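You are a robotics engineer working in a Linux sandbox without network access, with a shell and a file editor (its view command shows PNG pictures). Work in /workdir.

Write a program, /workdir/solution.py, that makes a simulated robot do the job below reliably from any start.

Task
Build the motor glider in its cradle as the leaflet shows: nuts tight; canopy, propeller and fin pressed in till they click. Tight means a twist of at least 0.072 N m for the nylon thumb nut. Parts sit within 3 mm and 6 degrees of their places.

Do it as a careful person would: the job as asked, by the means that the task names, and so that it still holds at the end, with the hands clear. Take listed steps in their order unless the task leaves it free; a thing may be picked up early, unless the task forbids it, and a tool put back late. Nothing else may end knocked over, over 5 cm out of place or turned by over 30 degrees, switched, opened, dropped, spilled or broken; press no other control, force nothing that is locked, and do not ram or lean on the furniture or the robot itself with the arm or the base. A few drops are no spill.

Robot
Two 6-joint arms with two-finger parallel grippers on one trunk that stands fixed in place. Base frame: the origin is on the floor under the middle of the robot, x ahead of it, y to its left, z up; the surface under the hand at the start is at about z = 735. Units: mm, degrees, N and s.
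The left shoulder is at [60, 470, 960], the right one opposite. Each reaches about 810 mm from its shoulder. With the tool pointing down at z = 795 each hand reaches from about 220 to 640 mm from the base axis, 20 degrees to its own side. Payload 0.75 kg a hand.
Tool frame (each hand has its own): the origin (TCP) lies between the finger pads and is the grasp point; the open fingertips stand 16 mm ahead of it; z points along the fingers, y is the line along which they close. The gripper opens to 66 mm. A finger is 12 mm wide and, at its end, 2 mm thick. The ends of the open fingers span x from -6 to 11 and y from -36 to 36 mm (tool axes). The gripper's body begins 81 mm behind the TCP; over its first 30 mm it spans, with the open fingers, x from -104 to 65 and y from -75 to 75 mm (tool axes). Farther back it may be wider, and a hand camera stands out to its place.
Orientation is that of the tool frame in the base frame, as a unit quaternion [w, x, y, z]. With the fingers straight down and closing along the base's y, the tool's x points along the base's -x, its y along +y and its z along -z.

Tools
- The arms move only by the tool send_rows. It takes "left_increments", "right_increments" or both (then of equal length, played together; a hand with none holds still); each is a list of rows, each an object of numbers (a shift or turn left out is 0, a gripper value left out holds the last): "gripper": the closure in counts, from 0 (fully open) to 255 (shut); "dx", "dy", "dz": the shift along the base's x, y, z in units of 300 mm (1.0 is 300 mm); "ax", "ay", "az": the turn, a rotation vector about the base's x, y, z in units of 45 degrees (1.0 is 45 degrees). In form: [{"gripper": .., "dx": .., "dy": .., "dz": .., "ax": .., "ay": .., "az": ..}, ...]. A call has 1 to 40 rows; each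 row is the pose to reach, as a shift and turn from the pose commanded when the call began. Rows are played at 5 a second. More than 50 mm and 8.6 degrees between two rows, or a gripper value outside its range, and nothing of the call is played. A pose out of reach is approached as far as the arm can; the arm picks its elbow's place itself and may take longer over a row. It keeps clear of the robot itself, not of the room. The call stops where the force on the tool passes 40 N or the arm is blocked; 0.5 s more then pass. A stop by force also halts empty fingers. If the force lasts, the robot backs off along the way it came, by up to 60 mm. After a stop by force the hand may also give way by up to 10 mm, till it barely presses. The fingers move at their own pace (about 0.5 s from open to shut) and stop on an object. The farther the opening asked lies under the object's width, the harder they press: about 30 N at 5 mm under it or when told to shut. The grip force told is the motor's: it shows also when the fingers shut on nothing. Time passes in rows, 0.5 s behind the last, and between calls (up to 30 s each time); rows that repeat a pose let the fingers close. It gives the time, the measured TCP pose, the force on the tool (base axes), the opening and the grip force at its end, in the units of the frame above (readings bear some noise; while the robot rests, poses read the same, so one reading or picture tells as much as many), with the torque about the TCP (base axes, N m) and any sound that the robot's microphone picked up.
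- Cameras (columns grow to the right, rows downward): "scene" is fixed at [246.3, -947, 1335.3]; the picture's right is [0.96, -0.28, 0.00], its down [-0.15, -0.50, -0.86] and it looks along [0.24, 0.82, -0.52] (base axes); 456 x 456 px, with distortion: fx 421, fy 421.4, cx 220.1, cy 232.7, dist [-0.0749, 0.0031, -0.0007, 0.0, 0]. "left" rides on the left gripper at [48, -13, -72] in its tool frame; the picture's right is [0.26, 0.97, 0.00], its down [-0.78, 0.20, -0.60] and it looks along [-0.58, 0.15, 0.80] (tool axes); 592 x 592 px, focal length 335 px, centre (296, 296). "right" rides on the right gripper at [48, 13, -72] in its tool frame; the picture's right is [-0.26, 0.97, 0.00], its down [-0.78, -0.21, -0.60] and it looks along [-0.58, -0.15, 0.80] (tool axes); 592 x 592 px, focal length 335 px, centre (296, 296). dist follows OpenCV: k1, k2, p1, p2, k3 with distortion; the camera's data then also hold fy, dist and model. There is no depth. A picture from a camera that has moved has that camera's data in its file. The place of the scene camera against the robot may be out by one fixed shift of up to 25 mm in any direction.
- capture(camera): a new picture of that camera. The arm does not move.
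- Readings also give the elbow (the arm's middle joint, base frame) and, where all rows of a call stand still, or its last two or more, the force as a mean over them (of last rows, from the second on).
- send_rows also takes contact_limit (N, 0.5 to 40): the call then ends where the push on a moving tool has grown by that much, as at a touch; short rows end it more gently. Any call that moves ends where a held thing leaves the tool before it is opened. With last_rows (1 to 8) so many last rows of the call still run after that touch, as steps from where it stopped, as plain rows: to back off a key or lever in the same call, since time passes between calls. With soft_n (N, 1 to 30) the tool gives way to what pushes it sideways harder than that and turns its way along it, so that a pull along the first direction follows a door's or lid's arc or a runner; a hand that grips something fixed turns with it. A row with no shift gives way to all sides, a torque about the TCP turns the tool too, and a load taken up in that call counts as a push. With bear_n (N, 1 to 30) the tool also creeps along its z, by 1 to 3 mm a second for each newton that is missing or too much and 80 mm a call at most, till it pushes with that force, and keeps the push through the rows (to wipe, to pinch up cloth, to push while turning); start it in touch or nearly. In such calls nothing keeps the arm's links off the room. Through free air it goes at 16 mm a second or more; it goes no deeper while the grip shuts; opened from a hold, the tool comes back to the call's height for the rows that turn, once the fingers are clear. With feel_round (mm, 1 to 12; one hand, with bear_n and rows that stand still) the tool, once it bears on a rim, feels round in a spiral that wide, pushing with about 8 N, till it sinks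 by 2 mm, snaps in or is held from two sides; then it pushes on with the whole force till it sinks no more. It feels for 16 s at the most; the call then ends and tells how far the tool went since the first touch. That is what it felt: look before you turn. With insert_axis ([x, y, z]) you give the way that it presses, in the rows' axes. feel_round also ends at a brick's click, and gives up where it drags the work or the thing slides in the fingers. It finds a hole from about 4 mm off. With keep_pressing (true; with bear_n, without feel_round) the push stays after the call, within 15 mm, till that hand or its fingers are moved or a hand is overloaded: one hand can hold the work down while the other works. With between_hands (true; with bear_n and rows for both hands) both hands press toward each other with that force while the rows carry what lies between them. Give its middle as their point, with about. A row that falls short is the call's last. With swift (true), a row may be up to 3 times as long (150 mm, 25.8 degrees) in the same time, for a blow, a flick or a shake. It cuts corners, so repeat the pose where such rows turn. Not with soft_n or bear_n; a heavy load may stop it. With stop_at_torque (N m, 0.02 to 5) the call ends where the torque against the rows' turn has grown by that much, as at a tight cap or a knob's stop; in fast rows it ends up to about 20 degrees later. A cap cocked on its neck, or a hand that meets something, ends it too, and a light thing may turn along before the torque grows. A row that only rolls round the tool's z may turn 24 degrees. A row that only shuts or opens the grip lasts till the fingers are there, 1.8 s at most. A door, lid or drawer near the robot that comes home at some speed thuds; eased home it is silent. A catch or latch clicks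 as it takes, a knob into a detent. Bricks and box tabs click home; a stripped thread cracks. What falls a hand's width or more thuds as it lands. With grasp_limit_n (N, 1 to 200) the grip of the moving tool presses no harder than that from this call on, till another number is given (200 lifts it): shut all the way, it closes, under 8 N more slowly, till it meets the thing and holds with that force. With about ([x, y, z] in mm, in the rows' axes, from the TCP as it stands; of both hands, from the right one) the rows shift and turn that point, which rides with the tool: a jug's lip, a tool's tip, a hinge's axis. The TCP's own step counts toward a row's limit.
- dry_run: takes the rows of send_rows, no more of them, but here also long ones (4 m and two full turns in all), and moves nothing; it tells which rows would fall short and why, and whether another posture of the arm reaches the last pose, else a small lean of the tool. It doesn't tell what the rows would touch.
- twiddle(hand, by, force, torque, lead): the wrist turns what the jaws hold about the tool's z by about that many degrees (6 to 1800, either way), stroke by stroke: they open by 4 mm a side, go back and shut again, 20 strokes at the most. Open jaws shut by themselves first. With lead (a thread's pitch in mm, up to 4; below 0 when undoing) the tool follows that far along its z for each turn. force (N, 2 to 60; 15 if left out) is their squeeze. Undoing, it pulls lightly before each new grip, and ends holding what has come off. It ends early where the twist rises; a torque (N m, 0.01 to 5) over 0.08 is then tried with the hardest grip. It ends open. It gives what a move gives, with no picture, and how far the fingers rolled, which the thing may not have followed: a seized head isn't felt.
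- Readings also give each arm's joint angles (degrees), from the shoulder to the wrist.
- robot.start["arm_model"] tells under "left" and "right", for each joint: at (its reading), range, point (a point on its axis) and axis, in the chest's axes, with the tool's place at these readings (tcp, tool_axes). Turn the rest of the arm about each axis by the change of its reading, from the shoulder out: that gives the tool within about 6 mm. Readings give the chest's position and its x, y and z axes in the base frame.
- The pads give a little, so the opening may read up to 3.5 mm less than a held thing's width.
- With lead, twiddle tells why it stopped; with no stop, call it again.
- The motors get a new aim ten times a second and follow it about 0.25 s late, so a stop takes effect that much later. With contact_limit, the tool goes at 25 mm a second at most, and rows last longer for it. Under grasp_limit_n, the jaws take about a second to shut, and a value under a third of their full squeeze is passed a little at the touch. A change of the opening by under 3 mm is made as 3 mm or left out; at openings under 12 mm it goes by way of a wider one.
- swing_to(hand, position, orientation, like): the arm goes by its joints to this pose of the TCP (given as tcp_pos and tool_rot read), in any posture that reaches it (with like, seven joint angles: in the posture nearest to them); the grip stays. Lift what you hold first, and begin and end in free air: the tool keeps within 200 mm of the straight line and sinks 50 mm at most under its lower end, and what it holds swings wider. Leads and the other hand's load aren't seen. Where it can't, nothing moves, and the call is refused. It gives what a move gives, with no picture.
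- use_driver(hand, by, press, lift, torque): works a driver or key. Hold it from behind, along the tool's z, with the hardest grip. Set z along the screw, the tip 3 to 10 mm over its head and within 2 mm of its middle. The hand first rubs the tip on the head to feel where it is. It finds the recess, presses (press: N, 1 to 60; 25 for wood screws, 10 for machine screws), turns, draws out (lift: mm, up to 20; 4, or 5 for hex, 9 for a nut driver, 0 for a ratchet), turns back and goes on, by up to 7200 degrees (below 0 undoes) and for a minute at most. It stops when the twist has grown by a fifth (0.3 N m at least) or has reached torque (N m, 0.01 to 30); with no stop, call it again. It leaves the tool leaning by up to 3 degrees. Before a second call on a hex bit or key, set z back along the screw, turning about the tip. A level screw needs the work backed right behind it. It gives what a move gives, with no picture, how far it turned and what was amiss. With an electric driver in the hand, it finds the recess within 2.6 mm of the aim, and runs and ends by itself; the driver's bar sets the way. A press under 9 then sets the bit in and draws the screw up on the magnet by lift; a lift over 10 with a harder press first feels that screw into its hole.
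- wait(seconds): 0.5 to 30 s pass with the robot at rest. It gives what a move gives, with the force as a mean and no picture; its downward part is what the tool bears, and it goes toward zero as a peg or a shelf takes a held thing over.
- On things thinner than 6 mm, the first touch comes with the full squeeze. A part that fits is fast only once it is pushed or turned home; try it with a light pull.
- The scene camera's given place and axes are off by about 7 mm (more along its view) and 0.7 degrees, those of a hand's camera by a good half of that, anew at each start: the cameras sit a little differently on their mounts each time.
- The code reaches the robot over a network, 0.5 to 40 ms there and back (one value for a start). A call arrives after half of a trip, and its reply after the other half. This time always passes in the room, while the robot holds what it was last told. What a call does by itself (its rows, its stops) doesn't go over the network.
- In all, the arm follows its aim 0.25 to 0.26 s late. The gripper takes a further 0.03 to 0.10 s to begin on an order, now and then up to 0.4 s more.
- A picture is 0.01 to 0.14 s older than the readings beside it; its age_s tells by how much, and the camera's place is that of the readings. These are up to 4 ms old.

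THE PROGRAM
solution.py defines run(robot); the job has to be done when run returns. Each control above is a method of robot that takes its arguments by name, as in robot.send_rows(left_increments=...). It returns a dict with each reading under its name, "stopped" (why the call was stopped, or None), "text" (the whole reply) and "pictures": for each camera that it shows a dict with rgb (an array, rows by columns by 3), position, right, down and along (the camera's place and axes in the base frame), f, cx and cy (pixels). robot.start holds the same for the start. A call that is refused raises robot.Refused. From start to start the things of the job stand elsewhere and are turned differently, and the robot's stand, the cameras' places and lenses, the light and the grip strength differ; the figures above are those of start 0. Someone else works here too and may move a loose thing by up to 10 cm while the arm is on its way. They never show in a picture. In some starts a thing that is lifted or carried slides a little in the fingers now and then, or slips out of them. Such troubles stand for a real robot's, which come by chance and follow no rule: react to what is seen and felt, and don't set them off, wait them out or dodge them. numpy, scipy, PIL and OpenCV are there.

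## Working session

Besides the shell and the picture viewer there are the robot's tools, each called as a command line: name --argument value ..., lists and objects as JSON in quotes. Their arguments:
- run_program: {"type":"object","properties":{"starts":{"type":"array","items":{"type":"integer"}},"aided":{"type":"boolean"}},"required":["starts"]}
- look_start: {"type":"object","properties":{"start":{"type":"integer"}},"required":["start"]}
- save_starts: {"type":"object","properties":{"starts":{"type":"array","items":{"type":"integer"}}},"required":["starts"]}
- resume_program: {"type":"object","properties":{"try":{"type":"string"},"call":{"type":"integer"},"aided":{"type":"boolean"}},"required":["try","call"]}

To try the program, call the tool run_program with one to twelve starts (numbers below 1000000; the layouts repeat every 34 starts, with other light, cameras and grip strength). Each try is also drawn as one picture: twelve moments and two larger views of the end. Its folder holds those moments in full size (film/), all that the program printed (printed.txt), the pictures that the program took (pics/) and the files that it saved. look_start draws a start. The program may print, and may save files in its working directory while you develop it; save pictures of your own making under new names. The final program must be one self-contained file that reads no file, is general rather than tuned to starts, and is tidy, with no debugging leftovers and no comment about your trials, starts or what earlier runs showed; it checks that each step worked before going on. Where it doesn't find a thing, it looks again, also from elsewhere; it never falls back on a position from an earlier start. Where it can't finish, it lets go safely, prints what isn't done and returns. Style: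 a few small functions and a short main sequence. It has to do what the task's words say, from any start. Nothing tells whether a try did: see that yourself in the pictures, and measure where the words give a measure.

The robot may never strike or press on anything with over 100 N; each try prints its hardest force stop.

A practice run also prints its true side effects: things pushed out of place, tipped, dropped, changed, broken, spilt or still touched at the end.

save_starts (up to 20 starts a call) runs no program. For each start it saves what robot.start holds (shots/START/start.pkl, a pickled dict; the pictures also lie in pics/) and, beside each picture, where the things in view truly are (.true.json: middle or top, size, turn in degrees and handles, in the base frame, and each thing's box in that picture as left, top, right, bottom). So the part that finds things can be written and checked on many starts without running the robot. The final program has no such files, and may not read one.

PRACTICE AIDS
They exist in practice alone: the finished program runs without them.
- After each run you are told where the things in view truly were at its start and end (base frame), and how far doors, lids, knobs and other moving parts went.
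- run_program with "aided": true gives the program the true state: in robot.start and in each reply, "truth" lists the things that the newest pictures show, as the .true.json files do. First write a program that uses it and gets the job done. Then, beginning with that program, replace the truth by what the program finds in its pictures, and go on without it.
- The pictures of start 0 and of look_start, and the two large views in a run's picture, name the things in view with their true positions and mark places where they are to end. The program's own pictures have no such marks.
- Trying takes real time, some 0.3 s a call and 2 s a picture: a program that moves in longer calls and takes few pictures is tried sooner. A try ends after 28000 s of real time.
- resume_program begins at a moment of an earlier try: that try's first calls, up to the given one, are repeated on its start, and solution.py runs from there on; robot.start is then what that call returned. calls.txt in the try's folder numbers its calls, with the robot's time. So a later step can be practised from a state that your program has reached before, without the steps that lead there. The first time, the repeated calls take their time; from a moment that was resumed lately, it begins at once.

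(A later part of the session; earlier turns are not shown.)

```bash
cd /workdir; cat src/c_view.py src/d_arm.py
```

```text
from b_model import *  #DEV


# ---------------------------------------------------------------- pictures

def quality(fit):
    """The share of a fitted outline that lies on edges of the picture."""
    return fit[2] / (fit[3] + 10)


class Patch:
    """A patch of a picture, to be matched with silhouettes; what is hidden doesn't count against them."""

    def __init__(self, hull, hidden):
        margin = int(np.ptp(hull, axis=0).max() / 2) + 8
        self.corner, (width, height) = hull.min(0).astype(int) - margin, np.ptp(hull, axis=0).astype(int) + 2 * margin
        self.mask = np.zeros((height, width), 'u1')
        self.mask = self.drawn(hull)
        outside = np.pad(hidden, margin, constant_values=True)[self.corner[1] + margin:, self.corner[0] + margin:]
        self.open = ~outside[:height, :width] | self.mask
        self.centre = self.centre_of(self.mask)

    def drawn(self, pixels):
        hull = cv2.convexHull(np.clip((pixels - self.corner) * 8, -1e5, 1e5).round().astype('i4'))
        return cv2.fillConvexPoly(np.zeros(self.mask.shape, 'u1'), hull, 1, shift=3) > 0

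    def centre_of(self, mask):
        moments = cv2.moments(mask.view('u1'))
        return self.corner + np.array([moments['m10'], moments['m01']]) / max(moments['m00'], 1)

    def match(self, pixels):
        """How well the hull of some pixels covers the patch, the share of it that is in sight, and how far it lies off."""
        whole = self.drawn(pixels)
        seen = whole & self.open
        return np.sum(seen & self.mask) / np.sum(seen | self.mask), seen.sum() / max(whole.sum(), 1), self.centre_of(seen) - self.centre


class View:
    """A picture with the pose of its camera and the things that may hide others in it."""

    def __init__(self, picture, camera):
        self.rgb = cv2.GaussianBlur(picture['rgb'].astype('f4'), (0, 0), 0.7)
        self.focal, self.centre = picture['f'], np.array([picture['cx'], picture['cy']]) - 0.5
        self.size = self.rgb.shape[0]
        self.camera, self.hand, self.mat_colour, self.evidence = camera, None, None, {}

    @staticmethod
    def planned(camera):
        """A blank view, to work out what a hand's camera would see."""
        return View(dict(rgb=np.zeros((592, 1, 3)), f=335, cx=296, cy=296), camera)

    def project(self, points):
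        local = apply(inv(self.camera), points)
        return local[..., :2] / np.maximum(local[..., 2:], 1.0) * self.focal + self.centre

    def rays(self, pixels):
        return unit(np.c_[(pixels - self.centre) / self.focal, np.ones(len(pixels))]) @ self.camera[:3, :3].T

    def on_level(self, pixels, height):
        rays = self.rays(np.atleast_2d(pixels))
        return self.camera[:3, 3] + rays * ((height - self.camera[2, 3]) / np.minimum(rays[:, 2:], -1e-3))

    def inside(self, pixels, margin):
        return np.all((pixels > margin) & (pixels < self.size - 1 - margin), -1)

    def colours(self, pixels):
        return cv2.remap(self.rgb, pixels.astype('f4'), None, cv2.INTER_LINEAR, borderMode=cv2.BORDER_REPLICATE)

    def depths(self, pixels, shape, frame):
        """For each solid of the shape, how far away it is behind each pixel."""
        eye, rays = apply(inv(frame), self.camera[:3, 3]), self.rays(pixels) @ frame[:3, :3]
        return np.array([solid.hit(eye, rays) for solid in shape.solids])

    def across(self, points, tangents):
        """Pixels of edge points, and the unit steps in the picture that lead outward across the edge."""
        pixels = self.project(points)
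        along = unit(self.project(points + 0.1 * tangents) - pixels)
        return pixels, np.c_[-along[:, 1], along[:, 0]]

    def samples(self, shape, frame, others, spacing=4.0):
        """Points on the shape's edges that are in plain sight, in its own frame, with their tangents and tints."""
        eye, found = apply(inv(frame), self.camera[:3, 3]), [np.zeros((0, 11))]
        for index, item in enumerate(shape.solids + shape.marks):
            for a, b in item.outline(eye) if item.tint is not None else ():
                count = int(min(norm(np.subtract(*self.project(apply(frame, (a, b))))) / spacing + 0.6, 150))
                shares = (np.arange(count)[:, None] + 0.5) / max(count, 1)
                found.append(np.c_[a + shares * (b - a), np.tile(np.r_[unit(b - a), item.tint, index, norm(b - a)], (count, 1))])
        found = np.vstack(found)
        found = found[self.inside(self.project(apply(frame, found[:, :3])), 4) & (apply(inv(self.camera) @ frame, found[:, :3])[:, 2] > 5)]
        pixels, outward = self.across(apply(frame, found[:, :3]), found[:, 3:6] @ frame[:3, :3].T)
        away, owner = norm(found[:, :3] - eye, axis=1), found[:, 9].astype(int)
        keep = self.depths(pixels, shape, frame).min(0) > away - 1.5
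        beyond = self.depths(pixels + 2 * outward, shape, frame)
        for index, solid in enumerate(shape.solids):
            alike = [i for i, other in enumerate(shape.solids) if other.tint == solid.tint or other.tint is None]
            keep &= (owner != index) | np.isinf(beyond[alike].min(0))
        for (other, place), side in itertools.product(others, (-3, 3)):
            keep &= self.depths(pixels + side * outward, other, place).min(0) > away - 0.5
        return found[keep, :3], found[keep, 3:6], found[keep, 6:9]

    def edges(self, pixels, outward, tints, reach):
        """Along each outward step, where the best edge of the right tint lies (nan where there is none)."""
        steps, along = np.arange(-reach - 3, reach + 3.1, 0.5), outward[:, ::-1] * (1, -1)
        lines = pixels[:, None] + steps[:, None] * outward[:, None]
        colours = sum(self.colours(lines + side * along[:, None]) for side in (-1.2, 0, 1.2)) / 3
        logs = np.log(colours + 12)
        contrast = np.einsum('ijk,ik->ij', logs[:, 2:-10] - logs[:, 10:-2], tints)
        slope = norm(colours[:, 6:-4] - colours[:, 4:-6], axis=2)
        before, here, after = slope[:, :-2], slope[:, 1:-1], slope[:, 2:]
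        offsets = steps[6:-6]
        score = np.where((here >= before) & (here > after) & (here > 4) & (contrast > 0.1), np.minimum(contrast, 0.7), 0)
        score *= np.exp(-(offsets / reach) ** 2)
        rows, best = np.arange(len(pixels)), score.argmax(1)
        before, here, after = before[rows, best], here[rows, best], after[rows, best]
        exact = offsets[best] + 0.25 * (after - before) / np.maximum(2 * here - before - after, 1e-6)
        return np.where(score[rows, best] > 0, exact, np.nan)

    def contrasts(self, shape, frame, shifts):
        """How well the shape's outline stands out with the shape shifted along its own axes by each of these."""
        points, tangents, tints = self.samples(shape, frame, ())
        if len(points) < 6:
            return np.zeros(len(shifts))
        _, outward = self.across(apply(frame, points), tangents @ frame[:3, :3].T)
        pixels = self.project(apply(frame, points + shifts[:, None]))
        inner, outer = [np.log(self.colours(pixels + side * outward) + 12) for side in (-4, 4)]
        return np.clip(np.sum((inner - outer) * tints, 2), 0, 0.5).mean(1)

    def fit(self, shape, frame, doubt, others=(), reaches=(8, 4, 2), about=None):
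        """Moves a shape from a guessed pose until its edges lie on the picture's.

        doubt is the guess's covariance for a step about the given point. Returns the pose, its covariance, the number
        of edge points that agree and the number that should be in sight.
        """
        about, guess = frame[:3, 3] if about is None else about, frame
        prior = weight = inv(doubt)
        agree = np.zeros(0, bool)
        for reach in reaches:
            points, tangents, tints = self.samples(shape, frame, others)
            if len(points) < 6:
                return guess, doubt, 0, len(points)
            pixels, outward = self.across(apply(frame, points), tangents @ frame[:3, :3].T)
            offsets = self.edges(pixels, outward, tints, reach)
            seen = np.isfinite(offsets)
            targets = pixels + outward * np.nan_to_num(offsets)[:, None]
            for scale in np.maximum(reach * np.array([1, 0.5, 0.35, 0.25]), 0.6):
                world, done = apply(frame, points), between(guess, frame, about)
                pixels, local = self.project(world), apply(inv(self.camera), world)
                miss = np.sum((pixels - targets) * outward, 1)
                pull = np.c_[outward, -np.sum(outward * local[:, :2], 1) / local[:, 2]] * self.focal / local[:, 2:] @ self.camera[:3, :3].T
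                slopes = np.c_[pull, np.radians(np.cross(world - about - done[:3], pull))]
                trust = seen / (1 + (miss / scale) ** 2) ** 2 / max(reach / 2, 1) ** 2
                weight = slopes.T @ (slopes * trust[:, None]) + prior
                frame = moved(frame, -np.linalg.solve(weight, slopes.T @ (trust * miss) + prior @ done), about + done[:3])
            agree = seen & (np.abs(miss) < 1.2)
        return frame, inv(weight), int(agree.sum()), len(agree)

    def seek(self, shape, frames, shifts):
        """Of some poses, each shifted by each of some steps, the one at which the shape's outline stands out best."""
        scores = np.array([self.contrasts(shape, frame, shifts @ frame[:3, :3]) for frame in frames])
        best, shift = np.unravel_index(scores.argmax(), scores.shape)
        return moved(frames[best], shifts[shift])

    def slide(self, shape, frame, others, shifts):
        """For each of some shifts along a shape's y, how many points of its crosswise edges lie on edges of the picture."""
        samples = np.hstack(self.samples(shape, frame, others))
        points, tangents, tints = np.hsplit(samples[np.abs(samples[:, 4]) < 0.7], 3)
        if len(points) == 0:
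            return np.zeros(len(shifts))
        offsets = [self.edges(*self.across(apply(frame, points + shift * Y), tangents @ frame[:3, :3].T), tints, 2) for shift in shifts]
        return np.sum(np.abs(offsets) < 1.5, 1)

    def cover(self, things):
        """The pixels behind which these things lie, with a margin."""
        coarse = np.argwhere(np.ones((self.size // 4,) * 2))[:, ::-1] * 4 + 1.5
        hit = np.any([np.isfinite(self.depths(coarse, *thing).min(0)) for thing in things], 0).reshape(self.size // 4, -1)
        return cv2.dilate(np.kron(hit, np.ones((4, 4), 'u1')), np.ones((5, 5), 'u1')) > 0

    def tones(self):
        """The logarithms of the colours, less those of the board's mat."""
        return np.log(self.rgb + 8) - self.mat_colour

    def splat(self, points):
        """The pixels that lie within 5 mm of some points."""
        mask, depths = np.zeros(self.rgb.shape[:2], 'u1'), apply(inv(self.camera), points)[:, 2]
        for pixel, depth in zip(self.project(points[depths > 30]).astype(int).tolist(), depths[depths > 30]):
            cv2.circle(mask, pixel, int(5 * self.focal / depth) + 2, 1, -1)
        return mask > 0

    def lookup(self, image, points):
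        """An image's values where the view shows some points; beyond its border those of the border."""
        pixels = np.clip(self.project(points) + 0.5, 0, self.size - 1).astype(int)
        return image[pixels[..., 1], pixels[..., 0]]

    def patches(self, shade, blocked, bridge):
        """Outlines of compact patches in a map, bridging gaps that wide, each cut out at the level where its border is sharpest."""
        shade, found, kept = cv2.morphologyEx(np.where(blocked, 0, shade), cv2.MORPH_CLOSE, cv2.getStructuringElement(2, (bridge, bridge))), [], []
        slope = np.hypot(*np.gradient(shade)) * (cv2.dilate(blocked.astype('u1'), np.ones((3, 3), 'u1')) == 0)
        for level in np.arange(0.2, 2.2, 0.1):
            for border in cv2.findContours((shade > level).astype('u1'), cv2.RETR_LIST, cv2.CHAIN_APPROX_NONE)[0]:
                hull = cv2.convexHull(border)[:, 0].astype('f4')
                if -cv2.contourArea(border, True) > max(40, 0.6 * cv2.contourArea(hull)):
                    found.append((slope[border[:, 0, 1], border[:, 0, 0]].mean(), hull))
        for sharpness, hull in sorted(found, key=lambda entry: -entry[0]):
            if sharpness > 0.03 and all(cv2.intersectConvexConvex(hull, other)[0] < 0.6 * max(map(cv2.contourArea, (hull, other))) for other in kept):
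                kept.append(hull)
        return kept

    def board_mask(self):
        red, green, blue = np.moveaxis(cv2.GaussianBlur(self.rgb, (0, 0), 1.0) + 2, 2, 0)
        return (blue > 1.25 * red) & (blue < 3.4 * red) & (green > 1.1 * red) & (blue > 1.08 * green) & (blue < 1.85 * green) & (blue > 40)

    def grid_lines(self):
        """Pixels on the middle of the board's thin pale lines, and the lines' directions there."""
        mask = cv2.erode(self.board_mask().astype('u1'), np.ones((9, 9), 'u1')) > 0
        if mask.sum() < 500:
            return np.zeros((0, 2)), np.zeros((0, 2))
        smooth = cv2.GaussianBlur(np.log(self.rgb[..., 0] + self.rgb[..., 1] + 10), (0, 0), 1.2)
        dx, dy = cv2.Sobel(smooth, -1, 1, 0) / 8, cv2.Sobel(smooth, -1, 0, 1) / 8
        xx, xy, yy = [cv2.GaussianBlur(cv2.Sobel(a, -1, i, 1 - i) / 8, (0, 0), 0.6) for a, i in ((dx, 1), (dx, 0), (dy, 0))]
        strength = np.hypot((xx - yy) / 2, xy)
        crest = np.maximum(strength - (xx + yy) / 2, 0) * mask
        cos2, sin2, total = [cv2.GaussianBlur(a * crest, (0, 0), 3) for a in ((yy - xx) / 2, -xy, strength)]
        nx, ny = np.cos(np.arctan2(sin2, cos2) / 2), np.sin(np.arctan2(sin2, cos2) / 2)
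        bend = xx * nx * nx + 2 * xy * nx * ny + yy * ny * ny
        shift = -(dx * nx + dy * ny) / np.minimum(bend, -1e-6)
        on = mask & (bend < -3.5 * np.median(np.abs(bend[mask]))) & (np.abs(shift) < 0.55) & (np.hypot(cos2, sin2) > 0.7 * total)
        _, labels, boxes, _ = cv2.connectedComponentsWithStats(cv2.dilate(on.astype('u1'), np.ones((3, 3), 'u1')))
        on &= (np.hypot(boxes[:, 2], boxes[:, 3]) > 14)[labels]
        return np.argwhere(on)[:, ::-1] + shift[on][:, None] * np.c_[nx[on], ny[on]], np.c_[-ny[on], nx[on]]

    def find_board(self, landmarks, doubt, hand):
        """Corrects a camera pose that is far off by the outlines of the board and the big things on it.

        Returns the pose's covariance, or None where they don't fit.
        """
        sparse = np.argwhere(np.ones((self.size // 10,) * 2))[:, ::-1] * 10
        sparse = sparse[(self.rays(sparse)[:, 2] < -0.4) & (self.rgb[sparse[:, 1], sparse[:, 0]].max(1) > 60)]
        votes, spots = np.where(self.board_mask()[sparse[:, 1], sparse[:, 0]], 1, -0.5), self.on_level(sparse, 0)
        shifts, eye, tries = np.arange(-250, 251, 5), self.camera[:3, 3], []
        odds = np.add.outer(shifts ** 2 / doubt[0, 0], shifts ** 2 / doubt[1, 1])
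        for turn in range(-12, 13, 2):
            turned_spots = (spots - eye) @ rot(turn * Z).T + eye
            on_x, on_y = [1.0 * (np.abs(turned_spots[:, i] + shifts[:, None]) < BOARD_HALF[i]) for i in (0, 1)]
            scores = on_x * votes @ on_y.T - odds - turn ** 2 / doubt[5, 5]
< truncated lines 245-294 >
..., 2] + HAND * hand[:, 2], hand)


def joints_for(tools):
    """Joint angles for one or many tool poses; out of reach the arm is stretched toward them."""
    wrist = tools[..., :3, 3] - HAND * tools[..., :3, 2]
    (x, y, z), far, upper, crook = np.moveaxis(wrist, -1, 0), norm(wrist, axis=-1), norm(UPPER_ARM), np.arctan2(*UPPER_ARM[::2])
    waist = np.arctan2(y, x)
    shoulder = np.arctan2(np.hypot(x, y), z) - np.arccos(np.clip((far ** 2 + upper ** 2 - FOREARM ** 2) / (2 * upper * far), -1, 1)) - crook
    elbow = np.arccos(np.clip((far ** 2 - upper ** 2 - FOREARM ** 2) / (2 * upper * FOREARM), -1, 1)) + crook
    (cw, cp), (sw, sp) = np.cos([waist, shoulder + elbow])[..., None], np.sin([waist, shoulder + elbow])[..., None]
    out, side, up = cw * tools[..., 0, :3] + sw * tools[..., 1, :3], cw * tools[..., 1, :3] - sw * tools[..., 0, :3], tools[..., 2, :3]
    down, along = cp * out - sp * up, sp * out + cp * up
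    return np.degrees(np.stack([waist, shoulder, elbow, np.arctan2(side[..., 2], down[..., 2]), np.arccos(np.clip(along[..., 2], -1, 1)),
                                np.arctan2(along[..., 1], -along[..., 0])], -1))


def strain(joints, slack=0):
    """How awkward a posture is: it grows near the joints' ends and as the arm stretches, and is inf out of reach."""
    spare = np.minimum(joints - LOWEST, HIGHEST - joints).min(-1) + slack
    return np.where(spare > 0, 8 / (np.abs(spare) + 4) + (np.maximum(52 - joints[..., 2], 0) / 12) ** 2, np.inf)


def slopes(function, values, about=None):
    """How the pose that a function gives changes with each of its values."""
    here = function(values)
    return np.array([between(here, function(values + step), about) for step in 0.01 * np.eye(len(values))]).T / 0.01


def subdivided(path, shift=32.0, turn=7.0):
    """A path of joint angles in steps that move the tool by no more than these."""
    result = []
    for start, end in zip(path, path[1:]):
        tools = [tool_for(joints) for joints in np.linspace(start, end, 7)]
        steps = np.array([between(a, b) for a, b in zip(tools, tools[1:])])
        count = 6 * max(norm(steps[:, :3], axis=1).max() / shift, norm(steps[:, 3:], axis=1).max() / turn)
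        result += list(np.linspace(start, end, int(count) + 2)[1:])
    return np.array(result)


def as_rows(steps):
    return [dict(zip(('dx', 'dy', 'dz', 'ax', 'ay', 'az'), step)) for step in (np.array(steps) / (300, 300, 300, 45, 45, 45)).tolist()]


def camera_of(picture):
    return pose(picture['position'], np.array([picture['right'], picture['down'], picture['along']]).T)


class Arm:
    """One arm with its hand and camera. It learns how its readings differ from where the hand truly is."""

    def __init__(self, robot, side, sounds):
        self.robot, self.side, self.sounds = robot, side, sounds
        self.shoulder = np.add(robot.start['chest position'], robot.start['arm_model'][side]['point'][1])
        self.rest = np.array([-8 if side == 'left' else 8, -8, 95, 0, 85, 0])
        self.errors = np.zeros(24)
        self.error_doubt = spread(40, 40, 8, 0.7, 0.7, 0.7, 0.7, 0.7, 0.7, 3, 3, 3, 1, 1, 1, 0.4, 0.4, 0.4, *np.sqrt(np.diag(SCATTER)))
        self.read(robot.start)
        self.mount = self.nominal_mount = inv(tool_for(self.joints)) @ pose(-self.shoulder) @ camera_of(robot.start['pictures'][side])
        self.mount_quality, self.looked_from, self.located = 0, self.joints, False
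        self.load = self.hold = self.aim = self.mat_colour = None

    def read(self, reply):
        w, *axis = reply[self.side + '_tool_rot']
        turn = 2 * np.degrees(np.arctan2(norm(axis), w)) * unit(np.array(axis))
        self.joints = joints_for(pose(reply[self.side + '_tcp_pos'] - self.shoulder, turn))
        self.gap, self.squeeze = reply[self.side + '_finger_gap'], reply[self.side + '_grip_force']
        self.force, self.clicked = np.array(reply[self.side + '_wrist_force']), self.listen(reply) > 0
        self.moment = np.array(reply[self.side + '_moment'])  #DEV
        return reply

    def listen(self, reply):
        """Notes how many more parts were heard to snap in than to pop out."""
        heard = str(reply.get('heard'))
        clicks = len(re.findall('snap|click', heard)) - heard.count('pop')
        if clicks:
            self.sounds[reply['time']] = clicks
        return clicks

    def ends(self, errors):
        """What the errors put before and behind the chain of joints; the last six hold only near the present posture."""
        tip = errors[12:18] + errors[18:]
        return pose(self.shoulder - (520, 0, 747) + errors[:3], errors[3:6]), pose(tip[:3], tip[3:])

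    def tool_at(self, joints, errors=None):
        errors = self.errors if errors is None else errors
        base, tip = self.ends(errors)
        return base @ tool_for(joints + errors[6:12]) @ tip

    def joints_at(self, tools):
        base, tip = self.ends(self.errors)
        return joints_for(inv(base) @ tools @ inv(tip)) - self.errors[6:12]

    @property
    def tool(self):
        return self.tool_at(self.joints)

    @property
    def hand(self):
        return fingers(self.gap), self.tool

    def cloud(self, gap):
        """Points over the hand and what it holds, in the tool's frame."""
        return np.r_[hand_cloud(gap)[0][::3], np.zeros((0, 3)) if self.load is None else apply(self.hold, self.load.cloud)]

    @property
    def parked(self):
        return norm(self.joints - self.rest) < 6

    @property
    def board(self):
        """The board's pose in the robot's base frame."""
        return inv(self.ends(self.errors)[0] @ pose(-self.shoulder))

    def board_moved(self, shift, roughness=1.0):
        """Allows for a move of the board that is known only roughly."""
        levers = np.zeros((24, 3))
        levers[:2, :2], levers[:3, 2], levers[5, 2] = np.eye(2), np.radians(np.cross(Z, self.ends(self.errors)[0][:3, 3])), 1
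        self.errors[:3] -= shift
        self.error_doubt = self.error_doubt + levers @ spread(*roughness * np.array([20, 15, 3])) @ levers.T

    # ------------------------------------------------------------ seeing

    def capture(self):
        reply = self.robot.capture(camera=self.side)
        self.listen(reply)
        return reply['pictures'][self.side]

    def camera_at(self, errors):
        return self.tool_at(self.joints, errors) @ self.mount

    def look(self, picture=None, landmarks=None):
        """Takes a picture, and improves the arm's calibration by what it shows of the board."""
        picture = picture or self.capture()
        kept = np.r_[np.ones(18), np.full(6, 0.97 * np.exp(-norm(self.joints - self.looked_from) / 40))]
        self.errors, self.error_doubt, self.looked_from = kept * self.errors, np.outer(kept, kept) * self.error_doubt, self.joints
        self.error_doubt[18:, 18:] += (1 - kept[-1] ** 2) * SCATTER
        view, change = View(picture, self.camera_at(self.errors)), slopes(self.camera_at, self.errors)
        doubt = change @ self.error_doubt @ change.T + SCATTER
        if landmarks and (np.diag(doubt)[:3].max() > 7 ** 2 or np.diag(doubt)[3:].max() > 1.5 ** 2):
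            doubt = view.find_board(landmarks, doubt, (fingers(self.gap - 6), self.tool))
        weight = view.fit_grid(doubt) if doubt is not None and self.mount_quality else None
        self.located = weight is not None
        if self.located:
            self.mat_colour = np.median(np.log(view.rgb[view.board_mask()] + 8), 0)
            self.calibrate(view.camera, inv(weight) + SCATTER / 100)
        view.camera, view.hand, view.mat_colour = self.camera_at(self.errors), self.hand, self.mat_colour
        return view

    def calibrate(self, camera, doubt):
        """Fits the errors to a pose that the camera is measured to have."""
        before = self.errors
        for _ in range(3):
            change = slopes(self.camera_at, self.errors)
            gain = self.error_doubt @ change.T @ inv(change @ self.error_doubt @ change.T + doubt)
            self.errors = before + gain @ (between(self.camera_at(self.errors), camera) + change @ (self.errors - before))
        self.error_doubt = self.error_doubt - gain @ change @ self.error_doubt
        self.error_doubt = (self.error_doubt + self.error_doubt.T) / 2

    def find_fingers(self, picture):
        """Measures where the camera sits on the hand, unless an earlier picture showed the fingers better."""
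        view, shape, shifts, fits = View(picture, self.nominal_mount), fingers(self.gap), corners(*3 * [np.linspace(-9, 9, 13)]), []
        scores = view.contrasts(shape, pose(), shifts)
        for _ in range(6):
            shift = shifts[scores.argmax()]
            scores[norm(shifts - shift, axis=1) < 3] = 0
            fits.append(view.fit(shape, pose(shift), spread(4, 4, 4, 0.4, 0.4, 0.4), reaches=(6, 4, 2)))
        best = max(fits, key=quality)
        note('fingers', best[2:], between(pose(), best[0]))  #DEV
        if quality(best) > max(0.8, self.mount_quality + 0.02):
            self.mount, self.mount_quality = inv(best[0]) @ self.nominal_mount, quality(best)

    # ------------------------------------------------------------ moving

    def holds(self):
        least = self.width / 4 if self.load.foam else self.width - 4.5
        return self.squeeze > 1 and least < self.gap < self.width + 3

    def rows(self, steps, gap=None, **options):
        """Sends shifts and turns from the pose last commanded, and gives the reason if the call was stopped."""
        rows = as_rows(steps)
        for row, opening in zip(rows, () if gap is None else np.broadcast_to(gap, len(rows))):
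            row['gripper'] = int(np.clip((66.2 - opening) / 0.2612, 0, 255)) if opening else 255
        try:
            reply = self.read(self.robot.send_rows(**{self.side + '_increments': rows}, **options))
        except self.robot.Refused as refusal:
            raise Trouble(str(refusal)) from None
        if self.aim is not None:
            self.aim = tool_for(self.joints) if reply['stopped'] else moved(self.aim, steps[-1])
        if self.load is not None and self.load.clicks and self.clicked:
            self.load.clicked = True
        return reply['stopped'] or ''

    def step(self, steps, gap=None, **options):
        """Plays rows to their end. Foam that gives in the grip is reported as lost; then the rest is sent again."""
        start = tool_for(self.joints) if self.aim is None else self.aim
        stopped = self.rows(steps, gap, **options)
        if 'left the tool' in stopped and (self.load is None or self.holds()):
            rest, row = np.array([between(tool_for(self.joints), moved(start, step)) for step in steps]), int(re.search(r'\d+', stopped)[0])
            done = min(range(max(row - 3, 1), row + 1), key=lambda index: norm(rest[index - 1]))
            if done < len(rest):
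                self.step(rest[done:], gap)
        elif stopped and 'reach' not in stopped and 'short' not in stopped:
            raise Trouble(stopped)

    def send(self, aims, gap=None, touching=False):
        """Sends joint angles. In free air the arm is taken to be where it was last sent; in touch its aim is kept track of."""
        start = tool_for(self.joints) if self.aim is None else self.aim
        self.aim = start if touching else None
        self.step([between(start, tool_for(aim)) for aim in aims], gap)

    def play(self, path, gap=None):
        """Goes through joint angles from where the arm is now, a little ahead of them to overcome friction."""
        lead = STICTION * np.tanh(np.diff(np.vstack([self.joints, path]), axis=0) / 0.1)
        self.send(np.vstack([path + lead, path[-1] + lead[-1], path[-1]]), gap)

    def follow(self, path, gap=None):
        """Goes along a path of any length through free air."""
        path = subdivided([self.joints, *path])
        while len(path):
            turns = [norm(rotvec(tool_for(joints) @ inv(tool_for(self.joints)))) for joints in path[:36]]
            count = int(np.sum(np.maximum.accumulate(turns) < 150))
            self.play(path[:count], gap)
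            path = path[count:]
            path = subdivided([self.joints, *path], 40, 8) if len(path) else path

    def glide(self, goal, gap=None):
        """Goes to a tool pose near by on a straight line."""
        start, change = self.tool, between(self.tool, goal)
        count = int(max(norm(change[:3]) / 10, norm(change[3:]) / 5)) + 1
        path = self.joints_at(np.array([moved(start, change * share) for share in np.linspace(0, 1, count + 1)[1:]]))
        path[:, 2] = np.maximum(path[:, 2], 17)
        self.play(path, gap)

    def close_in(self, goal, straight, way=Z, gap=None):
        """Backs off and comes to a pose, on a straight line for the last stretch.

        The joints always arrive from the same side, so friction shifts them alike each time and a repeat makes up for it.
        """
        axes = self.ends(self.errors)[0][:3, :3]
        step, way = (between(self.tool, goal).reshape(2, 3) @ axes).ravel(), way @ axes
        aside = rot(self.joints[0] * Z) @ (-9, 8, 14) + 8 * (way - way[2] * Z)
        clear, top = max(straight + step[:3] @ way, 0) * way, step + np.r_[straight * way + aside, 0, 0, 0]
        start = np.r_[clear, 0, 0, 0]
        count = int(max(norm((top - start)[:3]) / 20, norm(top[3:]) / 4)) + 2
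        rows = [start] * (1 + int(norm(clear) / 10)) if clear.any() else []
        rows = [row * (index + 1) / len(rows) for index, row in enumerate(rows)] + [*np.linspace(start, top, count)[1:], top, top]
        rows += [top - np.r_[share * aside, 0, 0, 0] for share in (0.3, 0.55, 0.8)]
        slow = min(straight, 18)
        heights = np.r_[np.arange(straight, slow, -7), np.linspace(slow, 0, int(slow / 3) + 2)]
        rows += [step + np.r_[height * way, 0, 0, 0] for height in heights]
        self.step(rows, gap)

    def miss(self, goal, point):
        """How far a point that rides with the tool is from its mark at the goal, and how far the tool is turned."""
        return between(goal, self.tool, point)

    def pushing(self, tool, force, point):
        """The joint angles to aim for so that the tool, if it is held up at a pose, pushes with a force at a point."""
        joints = self.joints_at(tool)
        return joints + np.degrees(slopes(self.tool_at, joints, point)[:3].T @ force) / STIFFNESS

    def push(self, goal, force, point, rows=4):
        start, end = self.joints if self.aim is None else joints_for(self.aim), self.pushing(goal, force, point)
        count = max(rows, len(subdivided([start, end], 25, 5)))
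        self.send([*np.linspace(start, end, count + 1)[1:], end], touching=True)

    def relax(self):
        """Takes back whatever the arm aims beyond where it is."""
        if self.aim is not None:
            self.send(subdivided([joints_for(self.aim), self.joints], 15, 3))

    def grip(self, gap, force=200):
        self.step([np.zeros(6)], gap, grasp_limit_n=force)
```

```bash
cd /workdir; cat src/e_kit.py src/f_plan.py
```

```text
from d_arm import *  #DEV


# ---------------------------------------------------------------- the parts and how to hold them

LEANS = range(-55, 56, 5)
SKEWS = list(itertools.product((0, -15, 15, -30, 30), (0, -12, 12)))
# Ranges of the logarithms of red to green, of green and of blue to green, each less that of the board's mat.
HUES = dict(yellow=((0.1, -1.2, -3), (0.72, 2, -0.72)), black=((0, -3, -0.4), (0.5, -0.45, 0.04)), blue=((-1, -3, 0.06), (0.25, 0.3, 1)),
            smoke=((-0.2, -3, -0.09), (0.24, -0.55, 0.2)), red=((0.75, -2, -0.45), (2, 0, 0)), orange=((0.54, -1.2, -1.05), (1.15, 0.3, -0.44)),
            white=((0.15, -0.7, -0.45), (0.55, 2, -0.1)), dark=((-0.2, -3, -0.4), (0.5, -0.55, 0.2)))
# Each part's colour, and that of its tips beyond some distance from its middle.
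COLOURS = dict(battery=['yellow'], receiver=['black'], servo=['blue'], canopy=['smoke'], fin=['red'], nut=['orange'],
               propeller=['white', 'dark', 13.5], tailplane=['white', 'red', 62], wing=['white', 'red', 172])


def has_hue(tones, colour):
    low, high = HUES[colour]
    ratios = tones - tones[..., 1:2] * (1, 0, 1)
    return np.all((ratios > low) & (ratios < high), -1)


def coats(shape, colour, tips=None, reach=np.inf):
    """Points on a part's surface, with their normals, by colour."""
    points = shape.scatter(0.1)
    out = np.abs(points[:, 0]) / reach
    return {'dark' if colour in ('black', 'smoke') else colour: points[out < 1.06], **({tips: points[out > 0.94]} if tips else {})}


def askew(tools, swing, tilt):
    """Tool poses swung about the upright and tilted sideways; a loose part lines up with the fingers as they shut."""
    result = pose(turn=swing * Z) @ tools @ moved(pose(), (0, 0, 0, tilt, 0, 0), PINCH)
    result[..., :3, 3] += (tools - result)[..., :3, :] @ np.r_[PINCH, 1]
    return result


def pinches(point, axis, width, leans, cost=0.0):
    """Tool poses in a part's frame that close along an axis on a point, each with the width held and a cost."""
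    result = []
    for lean, across in itertools.product(leans, (axis, -axis)):
        along = rot(lean * axis) @ (X if axis[2] else -Z)
        turn = np.c_[np.cross(across, along), across, along]
        result.append((pose(point - turn @ PINCH, turn), width, cost))
    return result


def top_pinches(point, axis, width, cost=0.0):
    """Grips on what a box shows above its pocket; the more the hand leans, the higher its tips have to be."""
    return [grip for lean in LEANS for grip in pinches(point + 3 * abs(np.sin(np.radians(lean))) * Z, axis, width, [lean], cost)]


def middle_pinches(size):
    return [grip for axis, width in zip((X, Y, Z), size) for grip in pinches(size[2] / 2 * Z, axis, width, range(0, 360, 15), 1)]


def box_pinches(size):
    return top_pinches(12.5 * Z, X, size[0]) + top_pinches(12.5 * Z, Y, size[1], 0.3) + middle_pinches(size)


def servo_pinches(horn):
    grips = top_pinches((0, 5, 13), X, 11) + top_pinches((0, 7.5, 13), X, 11, 0.5) + top_pinches(13.5 * Z, Y, 22) + middle_pinches((11, 22, 20))
    return [(hold, width, cost) for hold, width, cost in grips if horn.distance(apply(hold, hand_cloud(width)[0])).min() > 2.5]


def rests(shape):
    """The poses in which a shape lies on a level top at the origin, the upright one first."""
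    planes, result = ConvexHull(shape.points).equations, []
    heights = -(planes[:, :3] @ shape.middle + planes[:, 3])
    for down in (-Z, X, -X, Y, -Y, Z):
        best = np.argmin(heights + 1000 * (planes[:, :3] @ down < 0.95))
        axis = np.cross(planes[best, :3], -Z)
        turn = rot(angle(planes[best, :3], -Z) * (unit(axis) if norm(axis) > 1e-6 else Y))
        result.append(pose(heights[best] * Z - turn @ shape.middle, turn))
    return result


class Part:
    """A piece of the kit. Its seat is in the fuselage's frame; it goes in against its way, and over its depth.

    After that it may have a thread to go down. Twins are the turns that leave it looking the same. Its crown is where a
    fingertip can press it home. Foam gives under the fingers.
    """

    def __init__(self, name, shape, seat, depth, grips, crown=None, twins=1, home=None, way=Z, thread=0, squeeze=200,
                 clicks=False, foam=False, drops=False):
        self.name, self.shape, self.seat, self.depth, self.way, self.thread, self.clicks = name, shape, pose(seat), depth, way, thread, clicks
        self.grips, self.widths, self.costs = map(np.array, zip(*grips))
        self.twins = np.array([pose(turn=turn * Z) for turn in np.arange(twins) * 360 / twins])
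        self.rests, self.cloud = rests(shape), shape.cloud(6)
        self.colour, self.coats = COLOURS[name][0], coats(shape, *COLOURS[name])
        self.vivid = self.colour in ('yellow', 'blue', 'orange')
        self.crown, self.home, self.foam, self.squeeze, self.drops = crown, home, foam, squeeze, drops
        self.frame, self.source, self.lost_at, self.tries = home, home, None, 0
        self.clicked = self.done = self.stuck = self.upset = False

    def lose(self, place, upset=False):
        """Forgets where the part is; if it was upset, it may lie any way up."""
        self.frame, self.lost_at, self.upset = None, place, self.upset or upset

    def shun(self, grip):
        """Makes a grip that has failed, and those like it, less likely to be chosen again."""
        self.costs = self.costs + 2 * (np.einsum('ijk,jk->i', self.grips[:, :3, :3], self.grips[grip, :3, :3]) > 2.93)


def kit():
    """The parts in the leaflet's order."""
    battery, receiver, servo = Shape([Solid(bevelled(16, 44, 20, 1.5), YELLOW)]), Shape([Solid(bevelled(14, 22, 20, 1.5), DARK)]), servo_shape()
    parts = [Part('battery', battery, (0, 136, 54), 10, box_pinches((16, 44, 20)), 20 * Z, 2),
             Part('receiver', receiver, (0, 96, 54), 10, box_pinches((14, 22, 20)), 20 * Z, 2)]
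    parts += [Part('servo', servo, (0, y, 54), 10, servo_pinches(servo.solids[2]), (0, -5, 25.7)) for y in (-39, -71)]
    grips = [grip for y, z in ((0, 6), (-18, 6), (16, 6), (-34, 6), (28, 5), (8, 11), (-25, 11))
             for grip in pinches((0, y, z), X, 42, LEANS, abs(y) / 12 + (z - 6) / 3)]
    parts.append(Part('canopy', canopy_shape(), (0, 123.3, DECK), 16, grips, (0, -5, 25.3), clicks=True))
    parts.append(Part('propeller', propeller_shape(), (0, 200, 56), 12, pinches((0, 17, -1), X, 26, range(-55, -14, 5)),
                      home=pose((2, 370, 21), 8.5 * Y), way=Y, clicks=True))
    grips = pinches(1.3 * Z, Y, 59.3, range(-15, 16, 5)) + pinches(2.4 * Z, Y, 59.3, range(-15, 16, 5), 1)
    parts.append(Part('tailplane', tailplane_shape(), (0, -176, DECK), 4, grips, (6, 0, 5), home=pose((20, -285, 10)), foam=True, squeeze=7, drops=True))
    parts.append(Part('fin', fin_shape(), (0, -176, 53), 16, pinches((0, -3, 32), X, 5, LEANS), home=pose((100, -385, 0)),
                      clicks=True, foam=True))
    grips = [grip for lean in range(-10, 31, 5) for grip in pinches((0, -33, 3.4 + abs(lean - 9) / 14), X, 32, [lean])]
    parts.append(Part('wing', WING, (0, 28, 80), 20, grips, 9 * Z, home=WING_HOME, foam=True, squeeze=7))
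    grips = pinches(7.5 * Z, Y, 15.5, range(-135, 136, 5)) + pinches(6 * Z, Z, 12, range(0, 360, 15), 1)
    return parts + [Part('nut', nut_shape(), (0, y, 89), 7, grips, twins=24, thread=4) for y in STUDS]
from e_kit import *  #DEV


# ---------------------------------------------------------------- planning

Carry = collections.namedtuple('Carry', 'arm grip start take gap end last')


def room(things, points, slack=0.0):
    """The least room between some points and the things."""
    return min(shape.distance(apply(inv(frame), points), np.broadcast_to(slack, len(points))) for shape, frame in things)


def assembled(parts):
    """The fuselage with these parts in their seats."""
    shapes = [FUSELAGE] + [part.shape.at(part.seat) for part in parts]
    return Shape([solid for shape in shapes for solid in shape.solids], [mark for shape in shapes for mark in shape.marks])


class Bench:
    """The arms and what is known of the things on the table."""

    def __init__(self, robot):
        self.robot, self.sounds = robot, {}
        self.arms = [Arm(robot, side, self.sounds) for side in ('left', 'right')]
        self.parts, self.glider, self.fuselage, self.board_home, self.upset = kit(), FUSELAGE, FUSELAGE_HOME, None, False

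    def other(self, arm):
        return self.arms[arm is self.arms[0]]

    def board_place(self):
        return np.mean([arm.board[:3, 3] for arm in self.arms], 0)

    def board_distance(self):
        return self.board_place()[0]

    def set_done(self, part, done):
        part.done = done
        self.glider = assembled([part for part in self.parts if part.done])

    def unsnapped(self):
        """How many of the parts that have clicked in were heard to pop out again."""
        return sum(part.clicked for part in self.parts) - sum(self.sounds.values())

    def things(self, but=None):
        away = [but] + [arm.load for arm in self.arms]
        lying = [(part.shape, part.frame) for part in self.parts if part not in away and not part.done and part.frame is not None]
        return [(STANDS, pose()), (self.glider, self.fuselage)] + lying

    def obstacles(self, but=None):
        return [(GROUND, pose()), (BEAM, inv(self.arms[0].board))] + self.things(but)

    def landmarks(self):
        """The big things by which the board is known."""
        shapes = [shape.at(frame) for shape, frame in self.things() if shape is self.glider or shape is WING]
        return Shape([solid for shape in shapes for solid in shape.solids], [MAT] + shapes[0].marks[:3])

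    def opening(self, part, frame, hold, width, leeway=0):
        """How far the fingers can open to come down round a part that lies at a frame, or None.

        They touch nothing, or graze loose parts by no more than the leeway, and the stands and the glider by less.
        """
        things, tool = self.obstacles(part), frame @ hold
        for gap in np.minimum(width + np.array([1.5, 22, 14, 10, 7]), 66):
            (points, slack), wide = hand_cloud(gap), gap > width + 2
            points, lifts = apply(tool, points), (6, 14, 24, 36) if wide else ()
            points, slack = np.vstack([points] + [points[::3] + lift * Z for lift in lifts]), np.r_[slack, np.tile(slack[::3], len(lifts))]
            free = all(room([thing], points, slack) > max(gap - width, 5) / 10 - leeway * share
                       for thing, share in zip(things, itertools.chain((0, 0, 0.4, 0.4), itertools.repeat(1))))
            if not wide and not free:
                break
            if wide and free and (part.foam or room([(part.shape, frame)], points) > 2 - leeway / 3):
                return gap
        return None

    def headroom(self, points, but=None):
        """How far some points have to be lifted to be well clear of the things."""
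        return next((lift for lift in range(0, 84, 6) if room(self.things(but), points + lift * Z) > 12), 84)

    def way_out(self, arm):
        """The least shift that takes a part just gripped from under whatever overhangs it."""
        points, things = apply(arm.tool, arm.cloud(arm.gap)) + 4 * Z, self.things()
        least = min(room(things, points), 2) - 1
        for shift in sorted(corners(*2 * [np.arange(-42, 43, 6)], [0]), key=norm):
            if all(room(things, points + shift + lift * Z) > 1.5 for lift in range(arm.load.depth + 4, 80, 10)):
                if all(room(things, points + share * shift) > least for share in (0.25, 0.5, 0.75, 1)):
                    return shift
        return np.zeros(3)

    def hold_costs(self, part, frames, way=Z, skew=(0, 0)):
        """How awkward each grip is for each arm with the part at each frame; inf where it is out of reach."""
        tools = askew(np.asarray(frames)[:, None] @ part.grips, *skew)
        leans = np.degrees(np.arccos(np.clip(-tools[..., 2, 2], -1, 1)))
        fair = leans < np.where(tools[..., 2, 0] > 0, 46, 56)
        costs = np.full((len(frames), len(self.arms), len(part.grips)), np.inf, 'f4')
        for index, arm in enumerate(self.arms):
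            strains = [strain(arm.joints_at(pose(way * height) @ tools[fair])) for height in (0, part.depth + 8)]
            costs[:, index][fair] = (leans[fair] / 25) ** 2 + np.maximum(*strains)
        return costs + part.costs + norm(skew) / 3

    def spots(self, part, beyond):
        """Free places for putting a part down, that far from the board's middle line or more, and how crowded each is."""
        half = norm(part.shape.high - part.shape.low) / 2
        places = corners(np.arange(-145, 130, 15), [y for y in range(-420, 421, 30) if abs(y) >= beyond], [0])
        things = self.things(part) + [(assembled(self.parts), self.fuselage)]
        free = np.min([solid.distance(apply(inv(frame), places + lift * Z)) for shape, frame in things for solid in shape.solids
                       for lift in (8, 50, 90)], 0)
        free = np.minimum(np.minimum(free, 70), (BOARD_HALF - np.abs(places[:, :2])).min(1) + 8) - half
        chosen = []
        for index in np.argsort(-free):
            if free[index] > 6 and all(norm(places[index] - places[other]) > 70 for other in chosen):
                chosen.append(index)
        return places[chosen], 25 / (free[chosen] + 10)

    def stops(self, part, rests, beyond=0):
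        """Frames in which a part could be put down, and the costs of holding it there."""
        places, crowded = self.spots(part, beyond)
        frames = np.array([pose(place, turn * Z) @ rest for place in places for turn in range(0, 360, 30) for rest in rests]).reshape(-1, 4, 4)
        return frames, self.hold_costs(part, frames) + np.repeat(crowded, 12 * len(rests))[:, None, None]

    def chain(self, part, takes, goals, stops=None, leeway=0):
        """The cheapest way to one of the goals, with up to two stops: its cost and its first carry, or None.

        Takes are the ways to pick the part up, as (frame, skew) with the costs of each grip; those found blocked are struck out.
        """
        (starts, first), ends = takes, len(goals[0])
        frames, costs = goals if stops is None else map(np.concatenate, zip(goals, stops))
        free = functools.cache(lambda node, grip: self.opening(part, frames[node], part.grips[grip], part.widths[grip]))
        while True:
            onward, stages = np.where(np.arange(len(frames)) < ends, 0, np.inf), []
            for _ in range(3):
                totals = costs + onward[:, None, None]
                stages.append((totals.argmin(0), costs + totals.min(0)))
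                onward = np.minimum(onward, stages[-1][1].min((1, 2)) + 4)
            totals = first + totals.min(0)
            for start, arm, grip in zip(*np.unravel_index(np.argsort(totals, None)[:np.isfinite(totals).sum()], totals.shape)):
                frame, skew = starts[start]
                take = inv(frame) @ askew(frame @ part.grips[grip], *skew)
                if gap := self.opening(part, frame, take, part.widths[grip], leeway):
                    break
                first[start, :, grip] = np.inf
            else:
                return None
            node = stages.pop()[0][arm, grip]
            carry, needs = Carry(self.arms[arm], grip, frame, take, gap, frames[node], node < ends), [(node, grip)]
            while node >= ends:
                targets, finish = stages.pop()
                hold = np.unravel_index(finish[node].argmin(), finish[node].shape)
                needs += [(node, hold[1]), (targets[hold], hold[1])]
                node = targets[hold]
            blocked = [need for need in needs if not free(*need)]
            if not blocked:
                return totals[start, arm, grip], carry
            for node, grip in blocked:
                costs[node, :, grip] = np.inf

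    def takes(self, part, skews=SKEWS):
        frames = part.frame @ part.twins
        return [(frame, skew) for skew in skews for frame in frames], np.concatenate([self.hold_costs(part, frames, Z, skew) for skew in skews])

    def seats(self, part):
        frames = self.fuselage @ part.seat @ part.twins
        return frames, 2 * self.hold_costs(part, frames, part.way)

    def plan(self, part, aside=False, leeway=0):
        """The next carry toward a part's seat or to a place aside, by way of free places where that is much easier, or None."""
        takes, goals = self.takes(part), self.stops(part, part.rests[:1], 270) if aside else self.seats(part)
        best = self.chain(part, takes, goals, None, leeway)
        for rests, fair in ((part.rests[:1], 8), (part.rests[:3], 1000)):
            if best is None or (best[0] > fair and part.home is None):
                best = self.chain(part, takes, goals, self.stops(part, rests), leeway)

    def stays_in_reach(self, part):
        """Whether a part will still be easy to take when the parts before it have been built in."""
        glider, self.glider = self.glider, assembled(self.parts[:self.parts.index(part)])
        best = self.chain(part, self.takes(part, SKEWS[:1]), self.seats(part))
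        self.glider = glider
        return best is not None and best[0] < 9

    def route(self, arm, goal, gap):
        """Joint angles that lead to the goal's, over whatever is in the way."""
        points = arm.cloud(gap)

        def clearance(joints):
            return room(self.obstacles(), apply(arm.tool_at(joints), points))

        needed = min(20, clearance(arm.joints) - 1, clearance(goal) - 1)
        for lift in (0, 4, 8, 14, 22, 32):
            up = np.array([0, -lift, 0, 0, 0, 0])
            path = [arm.joints + up, goal + up, goal] if lift else [goal]
            over = subdivided([arm.joints + up, goal + up], 15, 6)
            if all(clearance(joints) > (20 if lift else needed) for joints in over):
                break
        return path

    def travel(self, arm, goal, gap=None):
        """Takes a hand to a pose in free air; the other hand makes way first."""
        other = self.other(arm)
        if other.aim is None and min(norm((other.tool - tool)[:2, 3]) for tool in np.linspace(arm.tool, goal, 6)) < 400:
            self.park(other)
        joints = np.clip(arm.joints_at(goal), LOWEST - 4, HIGHEST + 4)
        arm.follow(self.route(arm, joints, arm.gap if gap is None else max(gap, arm.gap)), gap)

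    def park(self, *arms):
        for arm in arms:
            if not arm.parked:
                arm.follow(self.route(arm, arm.rest, 66), 66 if arm.load is None else None)
```

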